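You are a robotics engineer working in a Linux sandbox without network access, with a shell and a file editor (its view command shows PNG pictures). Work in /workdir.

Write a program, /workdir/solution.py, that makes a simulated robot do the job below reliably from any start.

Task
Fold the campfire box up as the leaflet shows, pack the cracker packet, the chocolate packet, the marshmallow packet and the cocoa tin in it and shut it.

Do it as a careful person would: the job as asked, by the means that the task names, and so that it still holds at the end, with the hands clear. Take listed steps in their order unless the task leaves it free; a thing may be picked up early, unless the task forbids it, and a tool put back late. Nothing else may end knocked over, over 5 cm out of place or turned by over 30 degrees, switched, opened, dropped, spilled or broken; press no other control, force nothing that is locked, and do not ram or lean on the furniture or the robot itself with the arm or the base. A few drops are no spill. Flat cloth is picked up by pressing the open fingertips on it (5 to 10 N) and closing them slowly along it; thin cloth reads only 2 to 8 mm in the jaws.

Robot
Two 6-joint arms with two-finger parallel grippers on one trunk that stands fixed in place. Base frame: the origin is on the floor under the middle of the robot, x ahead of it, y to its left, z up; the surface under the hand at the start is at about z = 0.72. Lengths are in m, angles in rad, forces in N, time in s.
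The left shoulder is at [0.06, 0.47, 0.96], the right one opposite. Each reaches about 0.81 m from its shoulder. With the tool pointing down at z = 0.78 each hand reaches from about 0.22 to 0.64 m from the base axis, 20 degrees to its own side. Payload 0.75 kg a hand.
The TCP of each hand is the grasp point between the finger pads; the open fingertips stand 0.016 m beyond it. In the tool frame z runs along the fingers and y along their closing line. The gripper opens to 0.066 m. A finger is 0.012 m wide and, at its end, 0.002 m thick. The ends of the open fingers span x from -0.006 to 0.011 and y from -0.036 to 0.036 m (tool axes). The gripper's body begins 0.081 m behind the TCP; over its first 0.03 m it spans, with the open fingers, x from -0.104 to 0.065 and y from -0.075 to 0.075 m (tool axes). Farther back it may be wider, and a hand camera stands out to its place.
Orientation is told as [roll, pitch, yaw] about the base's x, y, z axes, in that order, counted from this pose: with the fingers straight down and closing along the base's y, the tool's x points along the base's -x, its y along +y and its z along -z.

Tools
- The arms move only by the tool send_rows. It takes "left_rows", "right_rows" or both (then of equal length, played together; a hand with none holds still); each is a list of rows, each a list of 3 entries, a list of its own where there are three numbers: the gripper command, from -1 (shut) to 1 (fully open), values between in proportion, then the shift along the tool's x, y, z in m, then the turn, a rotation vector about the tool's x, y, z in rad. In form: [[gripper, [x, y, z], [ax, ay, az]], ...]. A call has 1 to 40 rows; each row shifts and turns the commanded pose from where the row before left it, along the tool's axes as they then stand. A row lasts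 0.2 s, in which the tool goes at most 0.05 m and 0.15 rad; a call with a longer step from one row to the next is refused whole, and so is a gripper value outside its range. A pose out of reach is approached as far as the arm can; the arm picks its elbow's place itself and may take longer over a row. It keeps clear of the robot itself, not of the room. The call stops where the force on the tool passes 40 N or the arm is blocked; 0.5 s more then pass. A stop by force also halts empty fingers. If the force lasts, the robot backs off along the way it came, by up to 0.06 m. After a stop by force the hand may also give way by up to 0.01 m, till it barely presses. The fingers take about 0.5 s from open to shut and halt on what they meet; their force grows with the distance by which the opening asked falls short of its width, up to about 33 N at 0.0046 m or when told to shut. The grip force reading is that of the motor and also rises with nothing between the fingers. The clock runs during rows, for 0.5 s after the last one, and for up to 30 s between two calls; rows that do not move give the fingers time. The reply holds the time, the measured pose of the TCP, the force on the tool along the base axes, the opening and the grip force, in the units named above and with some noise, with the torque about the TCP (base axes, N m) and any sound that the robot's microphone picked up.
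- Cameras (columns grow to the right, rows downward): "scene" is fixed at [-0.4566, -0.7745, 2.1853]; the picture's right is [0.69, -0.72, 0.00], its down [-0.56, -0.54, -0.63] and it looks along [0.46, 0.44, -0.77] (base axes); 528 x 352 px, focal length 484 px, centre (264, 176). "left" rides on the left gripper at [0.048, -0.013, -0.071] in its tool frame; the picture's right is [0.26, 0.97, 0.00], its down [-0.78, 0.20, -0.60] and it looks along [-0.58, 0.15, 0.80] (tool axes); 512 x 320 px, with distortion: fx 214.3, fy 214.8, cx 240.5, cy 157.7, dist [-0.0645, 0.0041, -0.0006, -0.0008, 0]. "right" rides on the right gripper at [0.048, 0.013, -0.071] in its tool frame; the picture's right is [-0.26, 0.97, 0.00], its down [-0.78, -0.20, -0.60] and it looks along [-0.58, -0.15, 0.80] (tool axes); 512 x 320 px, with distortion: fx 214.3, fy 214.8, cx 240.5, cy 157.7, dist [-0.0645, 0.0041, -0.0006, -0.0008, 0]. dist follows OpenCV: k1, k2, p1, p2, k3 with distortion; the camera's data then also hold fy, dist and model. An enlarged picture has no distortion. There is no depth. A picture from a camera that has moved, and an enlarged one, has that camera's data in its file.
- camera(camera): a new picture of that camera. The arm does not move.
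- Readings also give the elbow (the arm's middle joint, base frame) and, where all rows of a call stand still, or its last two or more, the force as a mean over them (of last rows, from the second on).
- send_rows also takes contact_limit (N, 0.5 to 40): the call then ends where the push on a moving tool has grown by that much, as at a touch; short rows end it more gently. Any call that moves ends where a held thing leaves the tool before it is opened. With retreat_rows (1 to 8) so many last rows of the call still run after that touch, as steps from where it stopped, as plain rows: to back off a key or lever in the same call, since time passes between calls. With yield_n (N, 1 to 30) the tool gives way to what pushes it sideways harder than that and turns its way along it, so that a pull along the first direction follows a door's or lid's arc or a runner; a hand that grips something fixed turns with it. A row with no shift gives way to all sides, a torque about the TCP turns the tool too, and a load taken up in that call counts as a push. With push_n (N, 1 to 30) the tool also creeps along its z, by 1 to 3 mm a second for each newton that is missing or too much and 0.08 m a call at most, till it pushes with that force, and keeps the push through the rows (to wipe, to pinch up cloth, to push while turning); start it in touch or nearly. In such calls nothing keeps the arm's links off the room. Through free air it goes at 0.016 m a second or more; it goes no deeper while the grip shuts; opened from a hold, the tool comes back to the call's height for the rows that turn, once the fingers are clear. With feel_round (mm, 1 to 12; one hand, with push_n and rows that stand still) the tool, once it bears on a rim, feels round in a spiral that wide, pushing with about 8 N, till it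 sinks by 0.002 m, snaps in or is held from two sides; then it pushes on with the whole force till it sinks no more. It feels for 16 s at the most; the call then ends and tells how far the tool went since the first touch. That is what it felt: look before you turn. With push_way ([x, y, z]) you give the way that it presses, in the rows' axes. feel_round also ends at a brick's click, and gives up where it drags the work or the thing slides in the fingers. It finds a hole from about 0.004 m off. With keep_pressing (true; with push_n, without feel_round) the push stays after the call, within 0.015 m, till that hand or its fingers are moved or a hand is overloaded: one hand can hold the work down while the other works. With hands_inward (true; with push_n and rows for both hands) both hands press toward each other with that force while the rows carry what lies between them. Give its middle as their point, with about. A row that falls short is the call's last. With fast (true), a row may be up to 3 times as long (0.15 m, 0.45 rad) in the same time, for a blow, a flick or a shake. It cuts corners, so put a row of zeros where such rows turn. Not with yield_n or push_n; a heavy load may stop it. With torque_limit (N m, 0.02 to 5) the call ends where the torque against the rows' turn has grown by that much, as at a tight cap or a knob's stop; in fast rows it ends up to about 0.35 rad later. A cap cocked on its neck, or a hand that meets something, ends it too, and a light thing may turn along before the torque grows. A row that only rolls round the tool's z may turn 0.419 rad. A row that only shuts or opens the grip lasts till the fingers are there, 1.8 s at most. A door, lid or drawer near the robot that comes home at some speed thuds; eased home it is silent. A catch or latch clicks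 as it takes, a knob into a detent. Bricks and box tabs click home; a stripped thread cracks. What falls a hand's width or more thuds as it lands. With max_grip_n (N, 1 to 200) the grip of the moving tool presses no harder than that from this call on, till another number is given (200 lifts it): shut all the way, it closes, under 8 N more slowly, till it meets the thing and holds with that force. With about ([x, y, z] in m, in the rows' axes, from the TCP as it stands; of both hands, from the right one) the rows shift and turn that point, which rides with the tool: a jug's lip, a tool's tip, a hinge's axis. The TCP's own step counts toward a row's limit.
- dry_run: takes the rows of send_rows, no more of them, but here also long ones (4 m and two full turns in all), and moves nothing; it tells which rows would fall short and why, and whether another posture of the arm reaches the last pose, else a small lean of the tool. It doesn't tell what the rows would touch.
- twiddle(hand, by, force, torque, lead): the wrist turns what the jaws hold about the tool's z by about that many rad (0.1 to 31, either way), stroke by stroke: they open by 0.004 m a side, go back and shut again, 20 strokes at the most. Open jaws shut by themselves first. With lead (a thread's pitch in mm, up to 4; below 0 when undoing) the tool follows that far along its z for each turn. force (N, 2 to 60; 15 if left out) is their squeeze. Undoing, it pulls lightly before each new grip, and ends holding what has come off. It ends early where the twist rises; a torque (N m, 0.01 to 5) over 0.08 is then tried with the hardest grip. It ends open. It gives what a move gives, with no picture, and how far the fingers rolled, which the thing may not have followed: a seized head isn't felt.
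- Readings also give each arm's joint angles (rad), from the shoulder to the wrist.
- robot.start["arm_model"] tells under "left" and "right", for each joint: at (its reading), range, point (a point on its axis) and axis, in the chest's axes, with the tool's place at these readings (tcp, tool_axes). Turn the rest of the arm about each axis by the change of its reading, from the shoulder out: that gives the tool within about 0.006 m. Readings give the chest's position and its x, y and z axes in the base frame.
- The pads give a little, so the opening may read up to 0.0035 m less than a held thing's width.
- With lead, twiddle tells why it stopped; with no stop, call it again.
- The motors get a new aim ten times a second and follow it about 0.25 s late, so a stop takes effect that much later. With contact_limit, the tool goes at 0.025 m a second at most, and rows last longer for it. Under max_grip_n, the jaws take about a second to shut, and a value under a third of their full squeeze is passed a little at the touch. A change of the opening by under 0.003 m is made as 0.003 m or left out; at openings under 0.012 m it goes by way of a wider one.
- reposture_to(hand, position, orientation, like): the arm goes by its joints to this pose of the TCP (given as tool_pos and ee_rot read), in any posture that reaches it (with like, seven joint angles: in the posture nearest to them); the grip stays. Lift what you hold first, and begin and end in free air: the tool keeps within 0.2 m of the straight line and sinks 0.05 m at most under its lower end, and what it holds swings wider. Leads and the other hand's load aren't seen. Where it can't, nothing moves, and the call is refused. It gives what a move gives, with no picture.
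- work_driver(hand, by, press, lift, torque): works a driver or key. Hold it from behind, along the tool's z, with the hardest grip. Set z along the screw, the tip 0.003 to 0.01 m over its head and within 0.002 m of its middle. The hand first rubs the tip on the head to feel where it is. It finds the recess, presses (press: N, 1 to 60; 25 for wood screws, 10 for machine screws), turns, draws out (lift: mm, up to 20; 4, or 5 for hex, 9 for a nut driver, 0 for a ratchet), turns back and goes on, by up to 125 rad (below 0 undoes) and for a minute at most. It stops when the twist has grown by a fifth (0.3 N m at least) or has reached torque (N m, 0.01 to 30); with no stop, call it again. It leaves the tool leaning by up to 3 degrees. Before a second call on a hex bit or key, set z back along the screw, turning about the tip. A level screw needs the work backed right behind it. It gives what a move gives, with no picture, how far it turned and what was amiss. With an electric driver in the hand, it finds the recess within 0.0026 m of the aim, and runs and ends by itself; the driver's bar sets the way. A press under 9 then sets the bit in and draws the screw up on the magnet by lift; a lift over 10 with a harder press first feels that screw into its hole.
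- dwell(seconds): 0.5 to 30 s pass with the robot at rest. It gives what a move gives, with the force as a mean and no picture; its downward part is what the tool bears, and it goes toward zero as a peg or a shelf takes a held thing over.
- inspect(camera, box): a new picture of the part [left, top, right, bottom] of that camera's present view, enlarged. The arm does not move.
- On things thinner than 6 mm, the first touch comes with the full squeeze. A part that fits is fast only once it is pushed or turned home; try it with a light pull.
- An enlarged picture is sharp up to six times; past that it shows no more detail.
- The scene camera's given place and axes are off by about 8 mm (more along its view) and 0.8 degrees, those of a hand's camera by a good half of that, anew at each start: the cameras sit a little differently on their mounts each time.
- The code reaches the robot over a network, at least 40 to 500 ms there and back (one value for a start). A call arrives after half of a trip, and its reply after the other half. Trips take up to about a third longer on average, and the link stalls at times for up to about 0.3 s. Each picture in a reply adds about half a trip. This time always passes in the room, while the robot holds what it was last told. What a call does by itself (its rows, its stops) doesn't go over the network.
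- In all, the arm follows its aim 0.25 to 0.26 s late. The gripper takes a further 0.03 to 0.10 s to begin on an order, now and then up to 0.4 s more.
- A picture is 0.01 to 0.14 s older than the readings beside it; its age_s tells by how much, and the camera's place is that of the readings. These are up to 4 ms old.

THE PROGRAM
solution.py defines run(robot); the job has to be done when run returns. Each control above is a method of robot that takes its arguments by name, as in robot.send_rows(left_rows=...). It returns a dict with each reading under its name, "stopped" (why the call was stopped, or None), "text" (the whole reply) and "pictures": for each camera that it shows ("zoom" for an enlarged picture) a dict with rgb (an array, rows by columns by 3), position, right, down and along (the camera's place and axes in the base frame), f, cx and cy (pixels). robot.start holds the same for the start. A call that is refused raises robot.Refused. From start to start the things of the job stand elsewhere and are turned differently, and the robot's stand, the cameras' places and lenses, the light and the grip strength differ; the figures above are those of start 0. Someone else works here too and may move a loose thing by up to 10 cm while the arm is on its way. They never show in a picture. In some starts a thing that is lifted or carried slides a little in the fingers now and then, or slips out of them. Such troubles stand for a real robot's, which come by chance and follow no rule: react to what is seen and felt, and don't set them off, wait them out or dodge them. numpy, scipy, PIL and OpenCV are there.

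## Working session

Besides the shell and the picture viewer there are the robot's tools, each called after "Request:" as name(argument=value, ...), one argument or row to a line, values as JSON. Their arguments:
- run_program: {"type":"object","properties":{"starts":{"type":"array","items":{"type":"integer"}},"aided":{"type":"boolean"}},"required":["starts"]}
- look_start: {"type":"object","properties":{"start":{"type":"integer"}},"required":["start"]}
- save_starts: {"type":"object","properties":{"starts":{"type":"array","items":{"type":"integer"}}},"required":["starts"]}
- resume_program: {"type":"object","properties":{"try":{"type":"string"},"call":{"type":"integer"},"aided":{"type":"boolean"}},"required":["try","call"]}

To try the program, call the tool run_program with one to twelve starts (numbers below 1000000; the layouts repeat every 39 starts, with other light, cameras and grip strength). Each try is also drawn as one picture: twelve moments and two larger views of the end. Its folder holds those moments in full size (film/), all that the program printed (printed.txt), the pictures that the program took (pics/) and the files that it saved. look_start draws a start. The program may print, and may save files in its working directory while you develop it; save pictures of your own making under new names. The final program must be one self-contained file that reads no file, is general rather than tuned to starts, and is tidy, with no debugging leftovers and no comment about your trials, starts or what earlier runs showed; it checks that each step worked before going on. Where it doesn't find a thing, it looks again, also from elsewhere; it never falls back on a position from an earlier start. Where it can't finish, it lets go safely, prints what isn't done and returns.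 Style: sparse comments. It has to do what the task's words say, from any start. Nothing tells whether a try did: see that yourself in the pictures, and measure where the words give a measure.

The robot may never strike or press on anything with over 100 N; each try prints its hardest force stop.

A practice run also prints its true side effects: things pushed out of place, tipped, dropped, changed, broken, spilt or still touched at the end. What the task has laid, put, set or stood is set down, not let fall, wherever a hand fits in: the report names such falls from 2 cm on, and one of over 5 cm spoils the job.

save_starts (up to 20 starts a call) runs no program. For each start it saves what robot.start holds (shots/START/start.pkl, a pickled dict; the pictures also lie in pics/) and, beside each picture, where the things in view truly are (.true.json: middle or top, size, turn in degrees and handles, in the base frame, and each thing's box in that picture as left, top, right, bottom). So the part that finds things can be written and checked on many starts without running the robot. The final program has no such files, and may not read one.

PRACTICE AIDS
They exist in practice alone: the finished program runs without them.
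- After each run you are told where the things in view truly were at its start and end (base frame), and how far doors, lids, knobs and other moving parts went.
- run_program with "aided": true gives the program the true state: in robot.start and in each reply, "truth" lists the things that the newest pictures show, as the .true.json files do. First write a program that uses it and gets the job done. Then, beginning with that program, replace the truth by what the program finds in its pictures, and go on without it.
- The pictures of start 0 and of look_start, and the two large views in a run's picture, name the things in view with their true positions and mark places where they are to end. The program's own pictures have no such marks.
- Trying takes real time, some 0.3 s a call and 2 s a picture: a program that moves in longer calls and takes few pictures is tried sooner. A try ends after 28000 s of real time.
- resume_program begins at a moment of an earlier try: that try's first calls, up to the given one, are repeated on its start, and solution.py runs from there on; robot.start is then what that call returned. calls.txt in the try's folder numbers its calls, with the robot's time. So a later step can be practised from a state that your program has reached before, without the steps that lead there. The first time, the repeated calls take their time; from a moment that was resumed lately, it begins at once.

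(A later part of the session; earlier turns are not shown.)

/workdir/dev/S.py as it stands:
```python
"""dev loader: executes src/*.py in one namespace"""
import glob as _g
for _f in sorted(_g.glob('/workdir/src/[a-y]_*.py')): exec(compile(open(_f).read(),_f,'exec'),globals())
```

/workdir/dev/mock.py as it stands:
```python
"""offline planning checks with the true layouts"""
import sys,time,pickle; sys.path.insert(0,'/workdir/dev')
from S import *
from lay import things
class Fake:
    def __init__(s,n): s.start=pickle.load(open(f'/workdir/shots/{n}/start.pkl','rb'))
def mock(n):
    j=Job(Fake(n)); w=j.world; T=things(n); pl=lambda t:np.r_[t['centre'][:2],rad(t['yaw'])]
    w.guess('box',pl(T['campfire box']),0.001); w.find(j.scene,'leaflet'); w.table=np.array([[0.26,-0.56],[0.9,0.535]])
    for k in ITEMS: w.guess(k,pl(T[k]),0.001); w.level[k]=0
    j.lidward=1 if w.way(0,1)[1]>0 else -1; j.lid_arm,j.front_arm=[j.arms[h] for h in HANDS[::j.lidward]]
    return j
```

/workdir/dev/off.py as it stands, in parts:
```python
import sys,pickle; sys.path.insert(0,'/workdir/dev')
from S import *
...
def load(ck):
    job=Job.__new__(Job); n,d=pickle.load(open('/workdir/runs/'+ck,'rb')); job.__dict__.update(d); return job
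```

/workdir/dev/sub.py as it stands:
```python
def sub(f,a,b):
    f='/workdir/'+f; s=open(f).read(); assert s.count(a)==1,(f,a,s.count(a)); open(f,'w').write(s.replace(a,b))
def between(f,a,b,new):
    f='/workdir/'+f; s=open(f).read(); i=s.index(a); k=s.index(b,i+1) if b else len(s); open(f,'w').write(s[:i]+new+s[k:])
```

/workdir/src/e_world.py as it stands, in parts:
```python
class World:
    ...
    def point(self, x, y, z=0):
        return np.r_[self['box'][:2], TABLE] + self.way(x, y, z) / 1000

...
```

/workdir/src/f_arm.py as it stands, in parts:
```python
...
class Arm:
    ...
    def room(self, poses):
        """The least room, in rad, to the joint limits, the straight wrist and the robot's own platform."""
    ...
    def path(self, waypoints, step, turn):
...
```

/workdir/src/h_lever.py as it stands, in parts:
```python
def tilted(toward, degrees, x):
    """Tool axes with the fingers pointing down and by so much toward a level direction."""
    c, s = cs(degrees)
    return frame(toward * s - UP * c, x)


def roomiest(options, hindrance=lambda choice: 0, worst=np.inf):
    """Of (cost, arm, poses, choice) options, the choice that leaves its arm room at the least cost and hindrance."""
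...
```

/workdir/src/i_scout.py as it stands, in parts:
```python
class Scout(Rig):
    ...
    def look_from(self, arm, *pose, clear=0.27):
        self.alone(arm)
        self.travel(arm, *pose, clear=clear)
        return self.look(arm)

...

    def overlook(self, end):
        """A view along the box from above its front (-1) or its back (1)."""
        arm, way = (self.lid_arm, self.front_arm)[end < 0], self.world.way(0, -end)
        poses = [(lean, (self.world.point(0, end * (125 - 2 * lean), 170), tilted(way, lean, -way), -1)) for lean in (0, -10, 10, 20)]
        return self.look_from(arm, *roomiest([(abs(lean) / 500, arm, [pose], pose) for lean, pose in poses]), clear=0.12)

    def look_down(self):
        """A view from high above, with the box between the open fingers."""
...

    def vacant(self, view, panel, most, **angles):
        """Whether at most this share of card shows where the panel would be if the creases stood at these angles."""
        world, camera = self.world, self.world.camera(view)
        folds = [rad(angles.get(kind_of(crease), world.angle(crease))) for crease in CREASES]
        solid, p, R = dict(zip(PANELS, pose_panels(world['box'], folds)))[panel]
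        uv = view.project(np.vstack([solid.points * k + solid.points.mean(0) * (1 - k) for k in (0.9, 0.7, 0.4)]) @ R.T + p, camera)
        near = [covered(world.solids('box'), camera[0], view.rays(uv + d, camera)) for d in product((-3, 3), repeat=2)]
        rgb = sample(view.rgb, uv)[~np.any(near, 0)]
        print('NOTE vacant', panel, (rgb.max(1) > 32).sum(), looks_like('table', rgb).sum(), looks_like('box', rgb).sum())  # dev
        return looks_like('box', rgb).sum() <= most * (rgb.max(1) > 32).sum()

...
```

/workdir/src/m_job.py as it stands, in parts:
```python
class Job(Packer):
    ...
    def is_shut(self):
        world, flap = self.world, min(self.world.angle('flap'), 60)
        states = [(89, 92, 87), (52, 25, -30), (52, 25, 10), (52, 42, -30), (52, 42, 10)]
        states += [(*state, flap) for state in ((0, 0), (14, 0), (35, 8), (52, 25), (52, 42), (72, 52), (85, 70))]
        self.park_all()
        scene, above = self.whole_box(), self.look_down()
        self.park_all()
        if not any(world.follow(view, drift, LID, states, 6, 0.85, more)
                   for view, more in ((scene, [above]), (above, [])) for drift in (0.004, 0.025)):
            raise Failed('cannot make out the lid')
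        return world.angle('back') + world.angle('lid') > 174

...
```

```bash
cd /workdir; grep -A3 "CHECKPOINT fill" runs/101_start428/out.txt | cut -c1-260; cat dev/off.py; cat solution.py; cat > /tmp/t.py <<'EOF'
import sys; sys.path.insert(0,'/workdir/dev')
from off import *
import glob
for ck in sorted(glob.glob('/workdir/runs/101_*/ck_fill.pkl')):
    j=load(ck.replace('/workdir/runs/',''))
    got=[]
    j.look_from=lambda arm,*pose,**k: got.append((arm,pose))
    j.look_down(); arm,(p,R,_)=got[0]; w=j.world
    off,turn=w.mount[arm.name]; eye=p-TIP_X*R[:,0]+R@off; A=R@turn
    pts=np.array([w.point(x,y,z) for x in (-93,93) for y in (-87,87) for z in (0,53)]); l=(pts-eye)@A; uv=l[:,:2]/l[:,2:]*214+(240,158)
    print(ck[-24:-12],arm.name,j.lidward,p.round(3),R[:,2].round(2),R[:,0].round(2),round(arm.room([(p,R,1)]),2),uv.min(0).round(),uv.max(0).round())
EOF
python /tmp/t.py
```

```text
CHECKPOINT fill 1044
NOTE real 08:19:20 clock 2314
  VIEW 1045 scene ok n291 0.99 front=90 top=90 inner=89 back=4 lid=-5 flap=60 ls=89 lfe=92 lbe=89 lw=92 rs=90 rfe=90 rbe=90 rw=96 | fw=89 iw=90 lf=62 rbe=88 rfe=90 rlw=95 rs=90 wt=90 b[-0 -3 1]
#1046 2322 travel:steady l A[2.3 65.5 -37.8] B[2.3 65.5] o0.0 S22 F[4 -4 2] T-0.01 fw=89 iw=90 lbe=90 lfe=90 ls=89 rbe=88 rfe=90 rs=90 wt=90 b[-0 -3 1]  
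import sys,pickle; sys.path.insert(0,'/workdir/dev')
from S import *
import S
def load(ck):
    job=Job.__new__(Job); n,d=pickle.load(open('/workdir/runs/'+ck,'rb')); job.__dict__.update(d); return job
import sys,os; sys.path.insert(0,'/workdir/dev')
import H
from H import *
def run(robot):
    import force; force.arm_force(robot,{1010:-29,1031:-25,1070:-21})
    resumed=robot.start['clock']>1
    j=start(robot,None if resumed else None); guard(lambda:job(j,list(STEPS.values())[0*resumed:8]))
def job(j,steps):
    for step in steps:
        trouble=j.attempt(step)
        if trouble: print('NOTE GAVE UP',step.__name__,trouble); return
        checkpoint(step.__name__); print('NOTE real',time.strftime('%H:%M:%S'),'clock',round(j.reply['clock']))
01_start1005 right 1 [ 0.333 -0.056  1.016] [ 0.  0. -1.] [-0.58 -0.81  0.  ] 0.49 [162.  -7.] [324. 161.]
01_start1010 right 1 [ 0.339 -0.059  1.016] [ 0.  0. -1.] [-0.59 -0.8   0.  ] 0.43 [161. -12.] [322. 157.]
01_start1016 right 1 [ 0.335 -0.059  1.016] [ 0.  0. -1.] [-0.59 -0.81  0.  ] 0.55 [159.  -3.] [317. 161.]
01_start1031 right 1 [ 0.333 -0.059  1.016] [ 0.  0. -1.] [-0.59 -0.81  0.  ] 0.49 [158. -10.] [319. 158.]
01_start1032 right 1 [ 0.335 -0.063  1.016] [ 0.  0. -1.] [-0.59 -0.81  0.  ] 0.51 [164.  -3.] [320. 159.]
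01_start1054 right 1 [ 0.335 -0.053  1.016] [ 0.  0. -1.] [-0.58 -0.81  0.  ] 0.47 [160.  -9.] [321. 159.]
01_start1070 right 1 [ 0.338 -0.055  1.016] [ 0.  0. -1.] [-0.59 -0.81  0.  ] 0.45 [161.  -8.] [321. 158.]
101_start403 right 1 [ 0.332 -0.057  1.016] [ 0.  0. -1.] [-0.58 -0.81  0.  ] 0.46 [158.  -7.] [321. 162.]
101_start422 right 1 [ 0.335 -0.054  1.016] [ 0.  0. -1.] [-0.58 -0.81  0.  ] 0.44 [160. -12.] [323. 159.]
101_start427 right 1 [ 0.332 -0.057  1.016] [ 0.  0. -1.] [-0.58 -0.81  0.  ] 0.49 [161. -14.] [324. 156.]
101_start428 left -1 [0.338 0.056 1.016] [ 0. -0. -1.] [-0.59  0.81  0.  ] 0.41 [162.  -3.] [319. 160.]
101_start429 right 1 [ 0.341 -0.056  1.016] [ 0.  0. -1.] [-0.59 -0.8   0.  ] 0.46 [162. -14.] [326. 158.]
```

```bash
cd /workdir; cat > /tmp/e.py <<'EOF'
import sys; sys.path.insert(0,'dev')
from sub import *
between('src/i_scout.py','    def overlook(self, end):','    def vacant(self,','''    def overlook(self, end, height=170, grip=-1):
        """A view along the box from above its front (-1) or its back (1)."""
        arm, way = (self.lid_arm, self.front_arm)[end < 0], self.world.way(0, -end)
        poses = [(lean, (self.world.point(0, end * (125 - 2 * lean), height), tilted(way, lean, -way), grip)) for lean in (0, -10, 10, 20)]
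        return self.look_from(arm, *roomiest([(abs(lean) / 500, arm, [pose], pose) for lean, pose in poses]), clear=height / 1000 - 0.05)

''')
sub('src/m_job.py','self.look_down()','self.overlook(-1, 310, 1)')
EOF
python /tmp/e.py; sed -i 's/j.look_down()/j.overlook(-1,310,1)/' /tmp/t.py; cat >> /tmp/t.py <<'EOF'
    tips=np.array([p+R@(0,s*.033,0) for s in (-1,1)]); l=(tips-eye)@A; print('   tips',(l[:,:2]/l[:,2:]*214+(240,158)).round().tolist(), 'top',uv[1::2].round().tolist())
    for dx,dy,da in ((.06,0,0),(-.08,0,0),(0,.08,0),(0,-.08,0),(0,0,.5),(0,0,-.5),(-.08,.08,.4),(.06,-.08,-.4)):
        x=w.x.copy(); w.x[w.at['box']]+=(dx,dy,da)
        try: j.overlook(-1,310,1)
        except Failed: print('   no pose',dx,dy,da)
        w.x=x
EOF
python /tmp/t.py | tail -12
```

```text
01_start1070 right 1 [ 0.397 -0.134  1.03 ] [-0.  0. -1.] [ 0. -1.  0.] 0.48 [189.  43.] [314. 165.]
   tips [[173.0, 140.0], [311.0, 107.0]] top [[308.0, 49.0], [314.0, 146.0], [189.0, 83.0], [222.0, 165.0]]
101_start403 right 1 [ 0.39  -0.136  1.03 ] [-0.  0. -1.] [ 0. -1.  0.] 0.48 [186.  46.] [314. 169.]
   tips [[162.0, 155.0], [312.0, 121.0]] top [[308.0, 52.0], [314.0, 150.0], [186.0, 86.0], [221.0, 169.0]]
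101_start422 right 1 [ 0.392 -0.133  1.03 ] [ 0.  0. -1.] [-0. -1.  0.] 0.47 [188.  41.] [316. 166.]
   tips [[171.0, 140.0], [321.0, 103.0]] top [[310.0, 47.0], [316.0, 146.0], [188.0, 81.0], [223.0, 166.0]]
101_start427 right 1 [ 0.39  -0.136  1.03 ] [ 0.  0. -1.] [-0. -1.  0.] 0.51 [190.  40.] [316. 163.]
   tips [[173.0, 130.0], [319.0, 95.0]] top [[310.0, 45.0], [316.0, 144.0], [190.0, 79.0], [223.0, 163.0]]
101_start428 left -1 [0.397 0.135 1.03 ] [-0. -0. -1.] [0.01 1.   0.  ] 0.44 [168.  47.] [292. 166.]
   tips [[180.0, 117.0], [311.0, 146.0]] top [[292.0, 85.0], [259.0, 166.0], [175.0, 53.0], [168.0, 148.0]]
101_start429 right 1 [ 0.402 -0.136  1.03 ] [-0.  0. -1.] [ 0.02 -1.    0.  ] 0.48 [190.  41.] [317. 165.]
   tips [[172.0, 135.0], [324.0, 100.0]] top [[312.0, 46.0], [317.0, 146.0], [190.0, 79.0], [223.0, 165.0]]
```

```bash
cd /workdir; python dev/fuzz.py "[0,5]" 0.02 2>&1 | grep -v NOTE | tail -3; rm -rf /tmp/src_bak_102; cp -r src /tmp/src_bak_102
```

```text
0/0  724 calls
5/5  674 calls
```

Request:
run_program(
  starts=[427,1032,428,1054,1010,1031,1070,1002,1023,1037,1045,1061],
  aided=true,
)

```text
start 427: the program ran to its end; ended at 2575 s after 1303 calls; force stops 0; side effects: none; picture: runs/102_start427/film.png
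truly, at the start (base frame, m): campfire box middle [0.437, -0.141, 0.721], turned 31.0 degrees; cracker packet middle [0.691, -0.37, 0.734], turned -124.0 degrees; campfire box inside top [0.436, -0.14, 0.723], turned 31.0 degrees; chocolate packet middle [0.473, -0.421, 0.729], turned -55.0 degrees; marshmallow packet middle [0.555, 0.339, 0.734], turned 90.0 degrees; cocoa tin middle [0.392, 0.217, 0.734], turned -133.0 degrees; campfire box lid middle [0.325, 0.046, 0.721], turned to 0.0 degrees (shut 90.0, open 0.0); campfire box lid flap middle [0.273, 0.134, 0.721], turned to 0.0 degrees (shut 90.0, open 0.0); campfire box right lid wing middle [0.415, 0.103, 0.721], turned to 0.0 degrees (shut 90.0, open 0.0); campfire box left lid wing middle [0.232, -0.006, 0.721], turned to 0.0 degrees (shut 90.0, open 0.0); campfire box back wall middle [0.38, -0.045, 0.721], turned to -0.0 degrees (shut 90.0, open 0.0); campfire box right back ear middle [0.48, 0.014, 0.721], turned to 0.0 degrees (shut 90.0, open 0.0); campfire box left back ear middle [0.28, -0.106, 0.721], turned to 0.0 degrees (shut 90.0, open 0.0); campfire box left side middle [0.337, -0.201, 0.721], turned to 0.0 degrees (shut 90.0, open 0.0); campfire box left front ear middle [0.394, -0.298, 0.721], turned to -0.0 degrees (shut 90.0, open 0.0); campfire box front wall middle [0.494, -0.237, 0.721], turned to -0.0 degrees (shut 90.0, open 0.0)
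truly, at the end (base frame, m): campfire box middle [0.398, -0.019, 0.721], turned 0.0 degrees; cracker packet middle [0.375, 0.016, 0.737], turned 0.0 degrees; campfire box inside top [0.398, -0.018, 0.723], turned 0.0 degrees; chocolate packet middle [0.424, -0.046, 0.732], turned 1.0 degrees; cocoa tin middle [0.451, 0.018, 0.737], turned 137.0 degrees; campfire box left side middle [0.306, -0.019, 0.747], turned to 89.4 degrees (shut 90.0, open 0.0); campfire box left lid wing middle [0.312, -0.016, 0.753], turned to 93.6 degrees (shut 90.0, open 0.0); campfire box wall top middle [0.398, -0.103, 0.772], turned to 89.1 degrees (shut 90.0, open 0.0); scrap tray middle [0.39, 0.89, 0.731], turned 0.0 degrees; campfire box front wall middle [0.398, -0.106, 0.747], turned to 89.4 degrees (shut 90.0, open 0.0); campfire box lid flap middle [0.398, -0.095, 0.752], turned to 87.5 degrees (shut 90.0, open 0.0); campfire box inner wall middle [0.398, -0.099, 0.747], turned to 90.1 degrees (shut 90.0, open 0.0); campfire box lid middle [0.398, -0.012, 0.772], turned to 92.1 degrees (shut 90.0, open 0.0)
truly, parts that move: campfire box lid turns from 90 (shut) to 0 (open) degrees: 0 at the start, -1.4 to 92.1 on the way, 92.1 at the end; campfire box lid flap turns from 90 (shut) to 0 (open) degrees: 0 at the start, 0 to 114.9 on the way, 87.5 at the end; campfire box right lid wing turns from 90 (shut) to 0 (open) degrees: 0 at the start, 0 to 152.1 on the way, 90.7 at the end; campfire box left lid wing turns from 90 (shut) to 0 (open) degrees: 0 at the start, 0 to 157.6 on the way, 93.6 at the end; campfire box back wall turns from 90 (shut) to 0 (open) degrees: -0 at the start, -1 to 90.5 on the way, 87.5 at the end; campfire box right back ear turns from 90 (shut)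 to 0 (open) degrees: 0 at the start, -60 to 172 on the way, 89.4 at the end; campfire box left back ear turns from 90 (shut) to 0 (open) degrees: 0 at the start, -12.3 to 168.1 on the way, 89.4 at the end; campfire box left side turns from 90 (shut) to 0 (open) degrees: 0 at the start, 0 to 140 on the way, 89.4 at the end

start 1032: the program ran to its end; ended at 2062 s after 1087 calls; force stops 2, the hardest at 40 N; side effects: none; picture: runs/102_start1032/film.png
truly, at the start (base frame, m): campfire box middle [0.407, -0.177, 0.721], turned 9.0 degrees; cracker packet middle [0.521, -0.47, 0.734], turned 146.0 degrees; campfire box inside top [0.406, -0.175, 0.723], turned 9.0 degrees; chocolate packet middle [0.325, -0.481, 0.729], turned -74.0 degrees; marshmallow packet middle [0.501, 0.343, 0.734], turned 170.0 degrees; cocoa tin middle [0.467, 0.207, 0.734], turned -43.0 degrees; campfire box inner wall middle [0.432, -0.343, 0.721], turned to -0.0 degrees (shut 90.0, open 0.0); campfire box wall top middle [0.428, -0.315, 0.721], turned to -0.0 degrees (shut 90.0, open 0.0); campfire box lid middle [0.374, 0.039, 0.721], turned to 0.0 degrees (shut 90.0, open 0.0); campfire box front wall middle [0.423, -0.287, 0.721], turned to -0.0 degrees (shut 90.0, open 0.0); campfire box left lid wing middle [0.268, 0.026, 0.721], turned to 0.0 degrees (shut 90.0, open 0.0); campfire box back wall middle [0.39, -0.066, 0.721], turned to -0.0 degrees (shut 90.0, open 0.0); campfire box right front ear middle [0.539, -0.271, 0.721], turned to -0.0 degrees (shut 90.0, open 0.0); campfire box lid flap middle [0.359, 0.14, 0.721], turned to 0.0 degrees (shut 90.0, open 0.0); campfire box left back ear middle [0.275, -0.084, 0.721], turned to 0.0 degrees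 (shut 90.0, open 0.0); campfire box right lid wing middle [0.479, 0.058, 0.721], turned to 0.0 degrees (shut 90.0, open 0.0)
truly, at the end (base frame, m): campfire box middle [0.408, -0.008, 0.721], turned 1.0 degrees; cracker packet middle [0.385, 0.029, 0.737], turned -179.0 degrees; campfire box inside top [0.408, -0.006, 0.723], turned 1.0 degrees; chocolate packet middle [0.44, -0.038, 0.732], turned -178.0 degrees; marshmallow packet middle [0.36, -0.04, 0.737], turned 0.0 degrees; cocoa tin middle [0.461, 0.027, 0.737], turned -134.0 degrees
truly, parts that move: campfire box inner wall turns from 90 (shut) to 0 (open) degrees: -0 at the start, -0.1 to 109.1 on the way, 88.8 at the end; campfire box wall top turns from 90 (shut) to 0 (open) degrees: -0 at the start, -0.1 to 98.2 on the way, 90.4 at the end; campfire box lid turns from 90 (shut) to 0 (open) degrees: 0 at the start, -1.3 to 93.6 on the way, 93.6 at the end; campfire box front wall turns from 90 (shut) to 0 (open) degrees: -0 at the start, -0.1 to 90.7 on the way, 89.4 at the end; campfire box left lid wing turns from 90 (shut) to 0 (open) degrees: 0 at the start, 0 to 159.2 on the way, 94.8 at the end; campfire box back wall turns from 90 (shut) to 0 (open) degrees: -0 at the start, -0.5 to 90.5 on the way, 87.6 at the end; campfire box right front ear turns from 90 (shut) to 0 (open) degrees: -0 at the start, -60.2 to 172 on the way, 89.6 at the end; campfire box lid flap turns from 90 (shut) to 0 (open) degrees: 0 at the start, 0 to 105.9 on the way, 86.2 at the end

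start 428: the program ran to its end; ended at 3057 s after 1402 calls; force stops 1, the hardest at 45 N; side effects: none; picture: runs/102_start428/film.png
truly, at the start (base frame, m): campfire box middle [0.45, 0.079, 0.721], turned 179.0 degrees; cracker packet middle [0.61, -0.377, 0.734], turned 137.0 degrees; campfire box inside top [0.45, 0.077, 0.723], turned 179.0 degrees; chocolate packet middle [0.296, -0.306, 0.729], turned 126.0 degrees; marshmallow packet middle [0.286, 0.333, 0.734], turned -164.0 degrees; cocoa tin middle [0.401, 0.507, 0.734], turned 67.0 degrees; campfire box right back ear middle [0.332, -0.03, 0.721], turned to 0.0 degrees (shut 90.0, open 0.0); campfire box right lid wing middle [0.341, -0.141, 0.721], turned to 0.0 degrees (shut 90.0, open 0.0); campfire box back wall middle [0.449, -0.033, 0.721], turned to -0.0 degrees (shut 90.0, open 0.0); campfire box lid middle [0.447, -0.139, 0.721], turned to 0.0 degrees (shut 90.0, open 0.0); campfire box right front ear middle [0.335, 0.193, 0.721], turned to -0.0 degrees (shut 90.0, open 0.0); campfire box right side middle [0.334, 0.081, 0.721], turned to 0.0 degrees (shut 90.0, open 0.0); campfire box front wall middle [0.452, 0.191, 0.721], turned to -0.0 degrees (shut 90.0, open 0.0); campfire box wall top middle [0.452, 0.219, 0.721], turned to -0.0 degrees (shut 90.0, open 0.0); campfire box inner wall middle [0.453, 0.247, 0.721], turned to -0.0 degrees (shut 90.0, open 0.0); campfire box lid flap middle [0.446, -0.241, 0.721], turned to 0.0 degrees (shut 90.0, open 0.0)
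truly, at the end (base frame, m): campfire box inside top [0.393, 0.048, 0.723], turned -176.0 degrees; campfire box right side middle [0.301, 0.042, 0.747], turned to 89.8 degrees (shut 90.0, open 0.0); campfire box right lid wing middle [0.307, 0.038, 0.749], turned to 93.4 degrees (shut 90.0, open 0.0); long log middle [0.344, -0.89, 0.729], turned 0.0 degrees; campfire box wall top middle [0.386, 0.133, 0.771], turned to 91.0 degrees (shut 90.0, open 0.0); campfire box front wall middle [0.386, 0.136, 0.747], turned to 89.5 degrees (shut 90.0, open 0.0); campfire box lid flap middle [0.387, 0.125, 0.745], turned to 83.9 degrees (shut 90.0, open 0.0); campfire box lid middle [0.393, 0.043, 0.769], turned to 94.3 degrees (shut 90.0, open 0.0); long log middle [0.344, -0.941, 0.729], turned 0.0 degrees; short log middle [0.525, -0.89, 0.729], turned 0.0 degrees
truly, parts that move: campfire box right back ear turns from 90 (shut) to 0 (open) degrees: 0 at the start, -60.4 to 169.5 on the way, 89.4 at the end; campfire box right lid wing turns from 90 (shut) to 0 (open) degrees: 0 at the start, 0 to 157.5 on the way, 93.4 at the end; campfire box back wall turns from 90 (shut) to 0 (open) degrees: -0 at the start, -0.5 to 90.5 on the way, 87.6 at the end; campfire box lid turns from 90 (shut) to 0 (open) degrees: 0 at the start, -0.1 to 94.5 on the way, 94.3 at the end; campfire box right front ear turns from 90 (shut) to 0 (open) degrees: -0 at the start, -60 to 160.3 on the way, 89.6 at the end; campfire box right side turns from 90 (shut) to 0 (open) degrees: 0 at the start, 0 to 156.7 on the way, 89.8 at the end; campfire box front wall turns from 90 (shut) to 0 (open) degrees: -0 at the start, -0.1 to 90.9 on the way, 89.5 at the end; campfire box wall top turns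 from 90 (shut) to 0 (open) degrees: -0 at the start, -0 to 98 on the way, 91 at the end

start 1054: the program ran to its end; ended at 2571 s after 1200 calls; force stops 0; side effects: none; picture: runs/102_start1054/film.png
truly, at the start (base frame, m): campfire box middle [0.377, 0.015, 0.721], turned 30.0 degrees; cracker packet middle [0.498, -0.342, 0.734], turned -158.0 degrees; campfire box inside top [0.376, 0.017, 0.723], turned 30.0 degrees; chocolate packet middle [0.277, -0.264, 0.729], turned 114.0 degrees; marshmallow packet middle [0.576, 0.421, 0.734], turned 63.0 degrees; cocoa tin middle [0.41, 0.407, 0.734], turned -116.0 degrees; campfire box front wall middle [0.433, -0.081, 0.721], turned to -0.0 degrees (shut 90.0, open 0.0); campfire box wall top middle [0.448, -0.106, 0.721], turned to -0.0 degrees (shut 90.0, open 0.0); campfire box inner wall middle [0.462, -0.13, 0.721], turned to -0.0 degrees (shut 90.0, open 0.0); campfire box left front ear middle [0.333, -0.141, 0.721], turned to -0.0 degrees (shut 90.0, open 0.0); campfire box right back ear middle [0.421, 0.17, 0.721], turned to 0.0 degrees (shut 90.0, open 0.0); campfire box right lid wing middle [0.357, 0.26, 0.721], turned to 0.0 degrees (shut 90.0, open 0.0); campfire box left side middle [0.276, -0.044, 0.721], turned to 0.0 degrees (shut 90.0, open 0.0); campfire box right front ear middle [0.534, -0.023, 0.721], turned to -0.0 degrees (shut 90.0, open 0.0); campfire box right side middle [0.478, 0.074, 0.721], turned to 0.0 degrees (shut 90.0, open 0.0); campfire box back wall middle [0.32, 0.112, 0.721], turned to -0.0 degrees (shut 90.0, open 0.0)
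truly, at the end (base frame, m): campfire box middle [0.402, -0.029, 0.721], turned -3.0 degrees; cracker packet middle [0.378, 0.01, 0.737], turned 177.0 degrees; campfire box inside top [0.402, -0.027, 0.723], turned -3.0 degrees; chocolate packet middle [0.433, -0.059, 0.732], turned 177.0 degrees; cocoa tin middle [0.46, 0.002, 0.737], turned -120.0 degrees; long log middle [0.344, -0.89, 0.729], turned 0.0 degrees; long log middle [0.344, -0.941, 0.729], turned 0.0 degrees; short log middle [0.525, -0.89, 0.729], turned 0.0 degrees
truly, parts that move: campfire box front wall turns from 90 (shut) to 0 (open) degrees: -0 at the start, -0 to 91.4 on the way, 89.5 at the end; campfire box wall top turns from 90 (shut) to 0 (open) degrees: -0 at the start, -0 to 98.6 on the way, 91.4 at the end; campfire box inner wall turns from 90 (shut) to 0 (open) degrees: -0 at the start, -0.4 to 109.5 on the way, 89.1 at the end; campfire box left front ear turns from 90 (shut) to 0 (open) degrees: -0 at the start, -34.9 to 154.5 on the way, 89.6 at the end; campfire box right back ear turns from 90 (shut) to 0 (open) degrees: 0 at the start, -55.4 to 172 on the way, 89.5 at the end; campfire box right lid wing turns from 90 (shut) to 0 (open) degrees: 0 at the start, 0 to 154.1 on the way, 91.7 at the end; campfire box left side turns from 90 (shut) to 0 (open) degrees: 0 at the start, 0 to 149.8 on the way, 89.8 at the end; campfire box right front ear turns from 90 (shut) to 0 (open) degrees: -0 at the start, -55.1 to 172 on the way, 89.6 at the end

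start 1010: the program ran to its end; ended at 2632 s after 1328 calls; force stops 0; side effects: none; picture: runs/102_start1010/film.png
truly, at the start (base frame, m): campfire box middle [0.467, 0.011, 0.721], turned 4.0 degrees; cracker packet middle [0.518, -0.394, 0.734], turned 92.0 degrees; campfire box inside top [0.467, 0.013, 0.723], turned 4.0 degrees; chocolate packet middle [0.622, -0.238, 0.729], turned 32.0 degrees; marshmallow packet middle [0.333, 0.385, 0.734], turned 123.0 degrees; cocoa tin middle [0.485, 0.43, 0.734], turned 48.0 degrees; campfire box left lid wing middle [0.346, 0.225, 0.721], turned to 0.0 degrees (shut 90.0, open 0.0); campfire box left back ear middle [0.344, 0.114, 0.721], turned to 0.0 degrees (shut 90.0, open 0.0); campfire box lid middle [0.453, 0.229, 0.721], turned to 0.0 degrees (shut 90.0, open 0.0); campfire box back wall middle [0.46, 0.122, 0.721], turned to -0.0 degrees (shut 90.0, open 0.0); campfire box lid flap middle [0.446, 0.33, 0.721], turned to 0.0 degrees (shut 90.0, open 0.0); campfire box left side middle [0.35, 0.003, 0.721], turned to 0.0 degrees (shut 90.0, open 0.0); campfire box left front ear middle [0.358, -0.109, 0.721], turned to -0.0 degrees (shut 90.0, open 0.0); campfire box right lid wing middle [0.559, 0.239, 0.721], turned to 0.0 degrees (shut 90.0, open 0.0); campfire box right back ear middle [0.576, 0.129, 0.721], turned to 0.0 degrees (shut 90.0, open 0.0); campfire box wall top middle [0.476, -0.129, 0.721], turned to -0.0 degrees (shut 90.0, open 0.0)
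truly, at the end (base frame, m): campfire box middle [0.404, -0.029, 0.721], turned 0.0 degrees; cracker packet middle [0.382, 0.006, 0.737], turned 3.0 degrees; chocolate packet middle [0.434, -0.056, 0.732], turned 0.0 degrees; cocoa tin middle [0.459, 0.005, 0.737], turned 18.0 degrees; long log middle [0.344, -0.89, 0.729], turned 0.0 degrees; long log middle [0.344, -0.941, 0.729], turned 0.0 degrees; short log middle [0.525, -0.89, 0.729], turned 0.0 degrees
truly, parts that move: campfire box left lid wing turns from 90 (shut) to 0 (open) degrees: 0 at the start, 0 to 158.5 on the way, 93.8 at the end; campfire box left back ear turns from 90 (shut) to 0 (open) degrees: 0 at the start, -27.8 to 171.9 on the way, 89.4 at the end; campfire box lid turns from 90 (shut) to 0 (open) degrees: 0 at the start, -1.2 to 94.2 on the way, 94.2 at the end; campfire box back wall turns from 90 (shut) to 0 (open) degrees: -0 at the start, -0.9 to 90.8 on the way, 87.6 at the end; campfire box lid flap turns from 90 (shut) to 0 (open) degrees: 0 at the start, 0 to 113.8 on the way, 84.2 at the end; campfire box left side turns from 90 (shut) to 0 (open) degrees: 0 at the start, 0 to 148 on the way, 89.6 at the end; campfire box left front ear turns from 90 (shut) to 0 (open) degrees: -0 at the start, -27.8 to 157.5 on the way, 89.6 at the end; campfire box right lid wing turns from 90 (shut) to 0 (open) degrees: 0 at the start, 0 to 147.8 on the way, 87.9 at the end

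start 1031: the program ran to its end; ended at 2359 s after 1178 calls; force stops 0; side effects: none; picture: runs/102_start1031/film.png
truly, at the start (base frame, m): campfire box middle [0.449, -0.212, 0.721], turned 2.0 degrees; cracker packet middle [0.315, -0.426, 0.734], turned -164.0 degrees; campfire box inside top [0.449, -0.21, 0.723], turned 2.0 degrees; chocolate packet middle [0.46, -0.536, 0.729], turned 66.0 degrees; marshmallow packet middle [0.367, 0.191, 0.734], turned 79.0 degrees; cocoa tin middle [0.273, 0.277, 0.734], turned -155.0 degrees; campfire box inner wall middle [0.454, -0.38, 0.721], turned to -0.0 degrees (shut 90.0, open 0.0); campfire box wall top middle [0.453, -0.352, 0.721], turned to -0.0 degrees (shut 90.0, open 0.0); campfire box front wall middle [0.452, -0.324, 0.721], turned to -0.0 degrees (shut 90.0, open 0.0); campfire box left front ear middle [0.336, -0.328, 0.721], turned to -0.0 degrees (shut 90.0, open 0.0); campfire box left lid wing middle [0.336, 0.006, 0.721], turned to 0.0 degrees (shut 90.0, open 0.0); campfire box right front ear middle [0.569, -0.321, 0.721], turned to -0.0 degrees (shut 90.0, open 0.0); campfire box left side middle [0.332, -0.215, 0.721], turned to 0.0 degrees (shut 90.0, open 0.0); campfire box lid middle [0.443, 0.006, 0.721], turned to 0.0 degrees (shut 90.0, open 0.0); campfire box lid flap middle [0.44, 0.108, 0.721], turned to 0.0 degrees (shut 90.0, open 0.0); campfire box left back ear middle [0.329, -0.104, 0.721], turned to 0.0 degrees (shut 90.0, open 0.0)
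truly, at the end (base frame, m): campfire box middle [0.405, -0.015, 0.721], turned -1.0 degrees; cracker packet middle [0.38, 0.022, 0.737], turned -178.0 degrees; marshmallow packet middle [0.355, -0.043, 0.737], turned -2.0 degrees; cocoa tin middle [0.459, 0.021, 0.737], turned -96.0 degrees; campfire box left back ear middle [0.343, 0.07, 0.747], turned to 89.4 degrees (shut 90.0, open 0.0); campfire box left lid wing middle [0.32, -0.009, 0.751], turned to 93.8 degrees (shut 90.0, open 0.0); campfire box left side middle [0.314, -0.013, 0.747], turned to 89.3 degrees (shut 90.0, open 0.0); campfire box back wall middle [0.407, 0.073, 0.747], turned to 87.5 degrees (shut 90.0, open 0.0); campfire box lid middle [0.405, -0.008, 0.771], turned to 93.1 degrees (shut 90.0, open 0.0)
truly, parts that move: campfire box inner wall turns from 90 (shut) to 0 (open) degrees: -0 at the start, -0.2 to 108.6 on the way, 89.5 at the end; campfire box wall top turns from 90 (shut) to 0 (open) degrees: -0 at the start, -0 to 98.2 on the way, 89.7 at the end; campfire box front wall turns from 90 (shut) to 0 (open) degrees: -0 at the start, -0.1 to 90.9 on the way, 89.4 at the end; campfire box left front ear turns from 90 (shut) to 0 (open) degrees: -0 at the start, -28.3 to 165.5 on the way, 89.6 at the end; campfire box left lid wing turns from 90 (shut) to 0 (open) degrees: 0 at the start, 0 to 157.8 on the way, 93.8 at the end; campfire box right front ear turns from 90 (shut) to 0 (open) degrees: -0 at the start, -27.8 to 172 on the way, 89.6 at the end; campfire box left side turns from 90 (shut) to 0 (open) degrees: 0 at the start, 0 to 148.3 on the way, 89.3 at the end; campfire box lid turns from 90 (shut) to 0 (open) degrees: 0 at the start, -1.3 to 93.1 on the way, 93.1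 at the end

start 1070: the program ran to its end; ended at 2425 s after 1169 calls; force stops 0; side effects: none; picture: runs/102_start1070/film.png
truly, at the start (base frame, m): campfire box middle [0.449, -0.212, 0.721], turned 2.0 degrees; cracker packet middle [0.315, -0.426, 0.734], turned -164.0 degrees; campfire box inside top [0.449, -0.21, 0.723], turned 2.0 degrees; chocolate packet middle [0.46, -0.536, 0.729], turned 66.0 degrees; marshmallow packet middle [0.367, 0.191, 0.734], turned 79.0 degrees; cocoa tin middle [0.273, 0.277, 0.734], turned -155.0 degrees; campfire box left front ear middle [0.336, -0.328, 0.721], turned to -0.0 degrees (shut 90.0, open 0.0); campfire box inner wall middle [0.454, -0.38, 0.721], turned to -0.0 degrees (shut 90.0, open 0.0); campfire box wall top middle [0.453, -0.352, 0.721], turned to -0.0 degrees (shut 90.0, open 0.0); campfire box front wall middle [0.452, -0.324, 0.721], turned to -0.0 degrees (shut 90.0, open 0.0); campfire box left side middle [0.332, -0.215, 0.721], turned to 0.0 degrees (shut 90.0, open 0.0); campfire box left lid wing middle [0.336, 0.006, 0.721], turned to 0.0 degrees (shut 90.0, open 0.0); campfire box right front ear middle [0.569, -0.321, 0.721], turned to -0.0 degrees (shut 90.0, open 0.0); campfire box left back ear middle [0.329, -0.104, 0.721], turned to 0.0 degrees (shut 90.0, open 0.0); campfire box lid middle [0.443, 0.006, 0.721], turned to 0.0 degrees (shut 90.0, open 0.0); campfire box right side middle [0.566, -0.209, 0.721], turned to 0.0 degrees (shut 90.0, open 0.0)
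truly, at the end (base frame, m): campfire box middle [0.4, -0.016, 0.721], turned 1.0 degrees; cracker packet middle [0.376, 0.02, 0.737], turned -178.0 degrees; campfire box inside top [0.4, -0.014, 0.723], turned 1.0 degrees; chocolate packet middle [0.432, -0.04, 0.732], turned -179.0 degrees; cocoa tin middle [0.455, 0.02, 0.737], turned 176.0 degrees; campfire box left lid wing middle [0.314, -0.013, 0.75], turned to 91.1 degrees (shut 90.0, open 0.0); campfire box left side middle [0.309, -0.018, 0.747], turned to 89.8 degrees (shut 90.0, open 0.0); campfire box back wall middle [0.398, 0.072, 0.747], turned to 87.6 degrees (shut 90.0, open 0.0); campfire box lid middle [0.4, -0.009, 0.77], turned to 93.7 degrees (shut 90.0, open 0.0)
truly, parts that move: campfire box left front ear turns from 90 (shut) to 0 (open) degrees: -0 at the start, -51.7 to 158.3 on the way, 89.6 at the end; campfire box inner wall turns from 90 (shut) to 0 (open) degrees: -0 at the start, -0.4 to 109.1 on the way, 89 at the end; campfire box wall top turns from 90 (shut) to 0 (open) degrees: -0 at the start, -0 to 98.3 on the way, 90.1 at the end; campfire box front wall turns from 90 (shut) to 0 (open) degrees: -0 at the start, -0.1 to 91.2 on the way, 89.4 at the end; campfire box left side turns from 90 (shut) to 0 (open) degrees: 0 at the start, 0 to 154.2 on the way, 89.8 at the end; campfire box left lid wing turns from 90 (shut) to 0 (open) degrees: 0 at the start, 0 to 155.9 on the way, 91.1 at the end; campfire box right front ear turns from 90 (shut) to 0 (open) degrees: -0 at the start, -71.3 to 172 on the way, 89.6 at the end; campfire box left back ear turns from 90 (shut) to 0 (open) degrees: 0 at the start, -52.1 to 172 on the way, 89.4 at the end

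start 1002: the program ran to its end; ended at 2439 s after 1288 calls; force stops 1, the hardest at 40 N; side effects: none; picture: runs/102_start1002/film.png
truly, at the start (base frame, m): campfire box middle [0.466, 0.033, 0.721], turned 169.0 degrees; cracker packet middle [0.55, -0.378, 0.734], turned 12.0 degrees; campfire box inside top [0.465, 0.032, 0.723], turned 169.0 degrees; chocolate packet middle [0.346, -0.366, 0.729], turned 147.0 degrees; marshmallow packet middle [0.717, 0.233, 0.734], turned 90.0 degrees; cocoa tin middle [0.458, 0.337, 0.734], turned -63.0 degrees; campfire box lid middle [0.423, -0.181, 0.721], turned to 0.0 degrees (shut 90.0, open 0.0); campfire box right lid wing middle [0.318, -0.163, 0.721], turned to 0.0 degrees (shut 90.0, open 0.0); campfire box lid flap middle [0.403, -0.281, 0.721], turned to 0.0 degrees (shut 90.0, open 0.0); campfire box back wall middle [0.444, -0.076, 0.721], turned to -0.0 degrees (shut 90.0, open 0.0); campfire box right front ear middle [0.373, 0.166, 0.721], turned to -0.0 degrees (shut 90.0, open 0.0); campfire box right back ear middle [0.33, -0.053, 0.721], turned to 0.0 degrees (shut 90.0, open 0.0); campfire box right side middle [0.351, 0.056, 0.721], turned to 0.0 degrees (shut 90.0, open 0.0); campfire box left lid wing middle [0.527, -0.205, 0.721], turned to 0.0 degrees (shut 90.0, open 0.0); campfire box left back ear middle [0.558, -0.099, 0.721], turned to 0.0 degrees (shut 90.0, open 0.0); campfire box front wall middle [0.487, 0.143, 0.721], turned to -0.0 degrees (shut 90.0, open 0.0)
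truly, at the end (base frame, m): campfire box middle [0.415, 0.014, 0.721], turned 179.0 degrees; cracker packet middle [0.438, -0.022, 0.737], turned 1.0 degrees; campfire box inside top [0.415, 0.012, 0.723], turned 179.0 degrees; chocolate packet middle [0.381, 0.04, 0.732], turned 179.0 degrees; marshmallow packet middle [0.717, 0.233, 0.734], turned 90.0 degrees; cocoa tin middle [0.359, -0.02, 0.737], turned -58.0 degrees; campfire box right lid wing middle [0.327, -0.207, 0.741], turned to 95.3 degrees (shut 90.0, open 0.0); campfire box right back ear middle [0.35, -0.072, 0.747], turned to 83.4 degrees (shut 90.0, open 0.0); campfire box right side middle [0.323, 0.015, 0.747], turned to 89.5 degrees (shut 90.0, open 0.0); campfire box lid flap middle [0.411, -0.296, 0.739], turned to 58.1 degrees (shut 90.0, open 0.0); campfire box lid middle [0.412, -0.204, 0.721], turned to -0.0 degrees (shut 90.0, open 0.0); campfire box back wall middle [0.413, -0.098, 0.721], turned to 0.0 degrees (shut 90.0, open 0.0)
truly, parts that move: campfire box lid turns from 90 (shut) to 0 (open) degrees: 0 at the start, -0.1 to 0.2 on the way, -0 at the end; campfire box right lid wing turns from 90 (shut) to 0 (open) degrees: 0 at the start, 0 to 158.8 on the way, 95.3 at the end; campfire box lid flap turns from 90 (shut) to 0 (open) degrees: 0 at the start, 0 to 109.2 on the way, 58.1 at the end; campfire box back wall turns from 90 (shut) to 0 (open) degrees: -0 at the start, -0.5 to 10.1 on the way, 0 at the end; campfire box right front ear turns from 90 (shut) to 0 (open) degrees: -0 at the start, -34.5 to 158.6 on the way, 89.6 at the end; campfire box right back ear turns from 90 (shut) to 0 (open) degrees: 0 at the start, -35 to 164.3 on the way, 83.4 at the end; campfire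 box right side turns from 90 (shut) to 0 (open) degrees: 0 at the start, 0 to 149.6 on the way, 89.5 at the end; campfire box left lid wing turns from 90 (shut) to 0 (open) degrees: 0 at the start, 0 to 152.1 on the way, 89 at the end

start 1023: the program ran to its end; ended at 2095 s after 1086 calls; force stops 0; side effects: none; picture: runs/102_start1023/film.png
truly, at the start (base frame, m): campfire box middle [0.389, -0.027, 0.721], turned 4.0 degrees; cracker packet middle [0.514, -0.362, 0.734], turned -89.0 degrees; campfire box inside top [0.389, -0.025, 0.723], turned 4.0 degrees; chocolate packet middle [0.392, -0.342, 0.729], turned -27.0 degrees; marshmallow packet middle [0.636, 0.292, 0.734], turned 155.0 degrees; cocoa tin middle [0.46, 0.385, 0.734], turned 32.0 degrees; campfire box back wall middle [0.381, 0.085, 0.721], turned to -0.0 degrees (shut 90.0, open 0.0); campfire box lid middle [0.374, 0.191, 0.721], turned to 0.0 degrees (shut 90.0, open 0.0); campfire box right lid wing middle [0.48, 0.201, 0.721], turned to 0.0 degrees (shut 90.0, open 0.0); campfire box right back ear middle [0.498, 0.092, 0.721], turned to 0.0 degrees (shut 90.0, open 0.0); campfire box left lid wing middle [0.268, 0.187, 0.721], turned to 0.0 degrees (shut 90.0, open 0.0); campfire box left back ear middle [0.265, 0.077, 0.721], turned to 0.0 degrees (shut 90.0, open 0.0); campfire box lid flap middle [0.368, 0.293, 0.721], turned to 0.0 degrees (shut 90.0, open 0.0); campfire box inner wall middle [0.4, -0.194, 0.721], turned to -0.0 degrees (shut 90.0, open 0.0); campfire box wall top middle [0.398, -0.167, 0.721], turned to -0.0 degrees (shut 90.0, open 0.0); campfire box front wall middle [0.396, -0.138, 0.721], turned to -0.0 degrees (shut 90.0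, open 0.0)
truly, at the end (base frame, m): campfire box middle [0.394, -0.012, 0.721], turned 0.0 degrees; cracker packet middle [0.371, 0.022, 0.737], turned -179.0 degrees; campfire box inside top [0.394, -0.01, 0.723], turned 0.0 degrees; chocolate packet middle [0.426, -0.039, 0.732], turned 0.0 degrees; cocoa tin middle [0.446, 0.022, 0.737], turned 6.0 degrees; campfire box left side middle [0.302, -0.011, 0.747], turned to 89.4 degrees (shut 90.0, open 0.0); campfire box left lid wing middle [0.309, -0.007, 0.751], turned to 95.6 degrees (shut 90.0, open 0.0); campfire box wall top middle [0.393, -0.095, 0.772], turned to 89.9 degrees (shut 90.0, open 0.0); campfire box front wall middle [0.393, -0.098, 0.747], turned to 89.4 degrees (shut 90.0, open 0.0); campfire box inner wall middle [0.393, -0.091, 0.747], turned to 89.3 degrees (shut 90.0, open 0.0); campfire box lid flap middle [0.393, -0.087, 0.748], turned to 86.4 degrees (shut 90.0, open 0.0); campfire box lid middle [0.394, -0.004, 0.77], turned to 93.3 degrees (shut 90.0, open 0.0)
truly, parts that move: campfire box back wall turns from 90 (shut) to 0 (open) degrees: -0 at the start, -0.4 to 90.5 on the way, 87.6 at the end; campfire box lid turns from 90 (shut) to 0 (open) degrees: 0 at the start, -1.4 to 93.3 on the way, 93.3 at the end; campfire box right lid wing turns from 90 (shut) to 0 (open) degrees: 0 at the start, 0 to 158.8 on the way, 93.7 at the end; campfire box right back ear turns from 90 (shut) to 0 (open) degrees: 0 at the start, -74.9 to 172 on the way, 89.4 at the end; campfire box left lid wing turns from 90 (shut) to 0 (open) degrees: 0 at the start, 0 to 161 on the way, 95.6 at the end; campfire box left back ear turns from 90 (shut) to 0 (open) degrees: 0 at the start, -28.1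 to 162.2 on the way, 89.4 at the end; campfire box lid flap turns from 90 (shut) to 0 (open) degrees: 0 at the start, 0 to 110.6 on the way, 86.4 at the end; campfire box inner wall turns from 90 (shut) to 0 (open) degrees: -0 at the start, -0.3 to 110.3 on the way, 89.3 at the end

start 1037: the program ran to its end; ended at 2649 s after 1280 calls; force stops 1, the hardest at 45 N; side effects: none; picture: runs/102_start1037/film.png
truly, at the start (base frame, m): campfire box middle [0.433, -0.18, 0.721], turned 12.0 degrees; cracker packet middle [0.62, -0.39, 0.734], turned -171.0 degrees; campfire box inside top [0.433, -0.178, 0.723], turned 12.0 degrees; chocolate packet middle [0.348, -0.451, 0.729], turned -152.0 degrees; marshmallow packet middle [0.496, 0.197, 0.734], turned 70.0 degrees; cocoa tin middle [0.378, 0.217, 0.734], turned -47.0 degrees; campfire box left front ear middle [0.344, -0.315, 0.721], turned to -0.0 degrees (shut 90.0, open 0.0); campfire box left side middle [0.319, -0.205, 0.721], turned to 0.0 degrees (shut 90.0, open 0.0); campfire box left lid wing middle [0.281, 0.014, 0.721], turned to 0.0 degrees (shut 90.0, open 0.0); campfire box front wall middle [0.457, -0.289, 0.721], turned to -0.0 degrees (shut 90.0, open 0.0); campfire box wall top middle [0.463, -0.317, 0.721], turned to -0.0 degrees (shut 90.0, open 0.0); campfire box inner wall middle [0.469, -0.344, 0.721], turned to -0.0 degrees (shut 90.0, open 0.0); campfire box lid middle [0.386, 0.033, 0.721], turned to 0.0 degrees (shut 90.0, open 0.0); campfire box left back ear middle [0.295, -0.096, 0.721], turned to 0.0 degrees (shut 90.0, open 0.0); campfire box lid flap middle [0.364, 0.133, 0.721], turned to 0.0 degrees (shut 90.0, open 0.0); campfire box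 back wall middle [0.409, -0.071, 0.721], turned to -0.0 degrees (shut 90.0, open 0.0)
truly, at the end (base frame, m): campfire box middle [0.399, -0.032, 0.721], turned -2.0 degrees; cracker packet middle [0.373, 0.005, 0.737], turned 178.0 degrees; chocolate packet middle [0.428, -0.062, 0.732], turned 178.0 degrees; cocoa tin middle [0.457, 0.002, 0.737], turned -84.0 degrees; campfire box left side middle [0.307, -0.029, 0.747], turned to 89.4 degrees (shut 90.0, open 0.0); campfire box wall top middle [0.396, -0.116, 0.771], turned to 90.8 degrees (shut 90.0, open 0.0); campfire box front wall middle [0.396, -0.119, 0.747], turned to 89.5 degrees (shut 90.0, open 0.0); campfire box inner wall middle [0.396, -0.112, 0.747], turned to 89.6 degrees (shut 90.0, open 0.0); campfire box lid flap middle [0.396, -0.108, 0.748], turned to 85.0 degrees (shut 90.0, open 0.0); scrap tray middle [0.44, 0.89, 0.731], turned 0.0 degrees; campfire box lid middle [0.399, -0.025, 0.77], turned to 93.4 degrees (shut 90.0, open 0.0)
truly, parts that move: campfire box left front ear turns from 90 (shut) to 0 (open) degrees: -0 at the start, -46.9 to 167.6 on the way, 89.6 at the end; campfire box left side turns from 90 (shut) to 0 (open) degrees: 0 at the start, 0 to 152.8 on the way, 89.4 at the end; campfire box left lid wing turns from 90 (shut) to 0 (open) degrees: 0 at the start, 0 to 157.4 on the way, 93.5 at the end; campfire box front wall turns from 90 (shut) to 0 (open) degrees: -0 at the start, -0.1 to 90.6 on the way, 89.5 at the end; campfire box wall top turns from 90 (shut) to 0 (open) degrees: -0 at the start, -0 to 98.3 on the way, 90.8 at the end; campfire box inner wall turns from 90 (shut) to 0 (open) degrees: -0 at the start, -0.4 to 109.7 on the way, 89.6 at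 the end; campfire box lid turns from 90 (shut) to 0 (open) degrees: 0 at the start, -0.1 to 93.4 on the way, 93.4 at the end; campfire box left back ear turns from 90 (shut) to 0 (open) degrees: 0 at the start, -47.3 to 161.5 on the way, 89.4 at the end

start 1045: the program ran to its end; ended at 1973 s after 1041 calls; force stops 0; side effects: none; picture: runs/102_start1045/film.png
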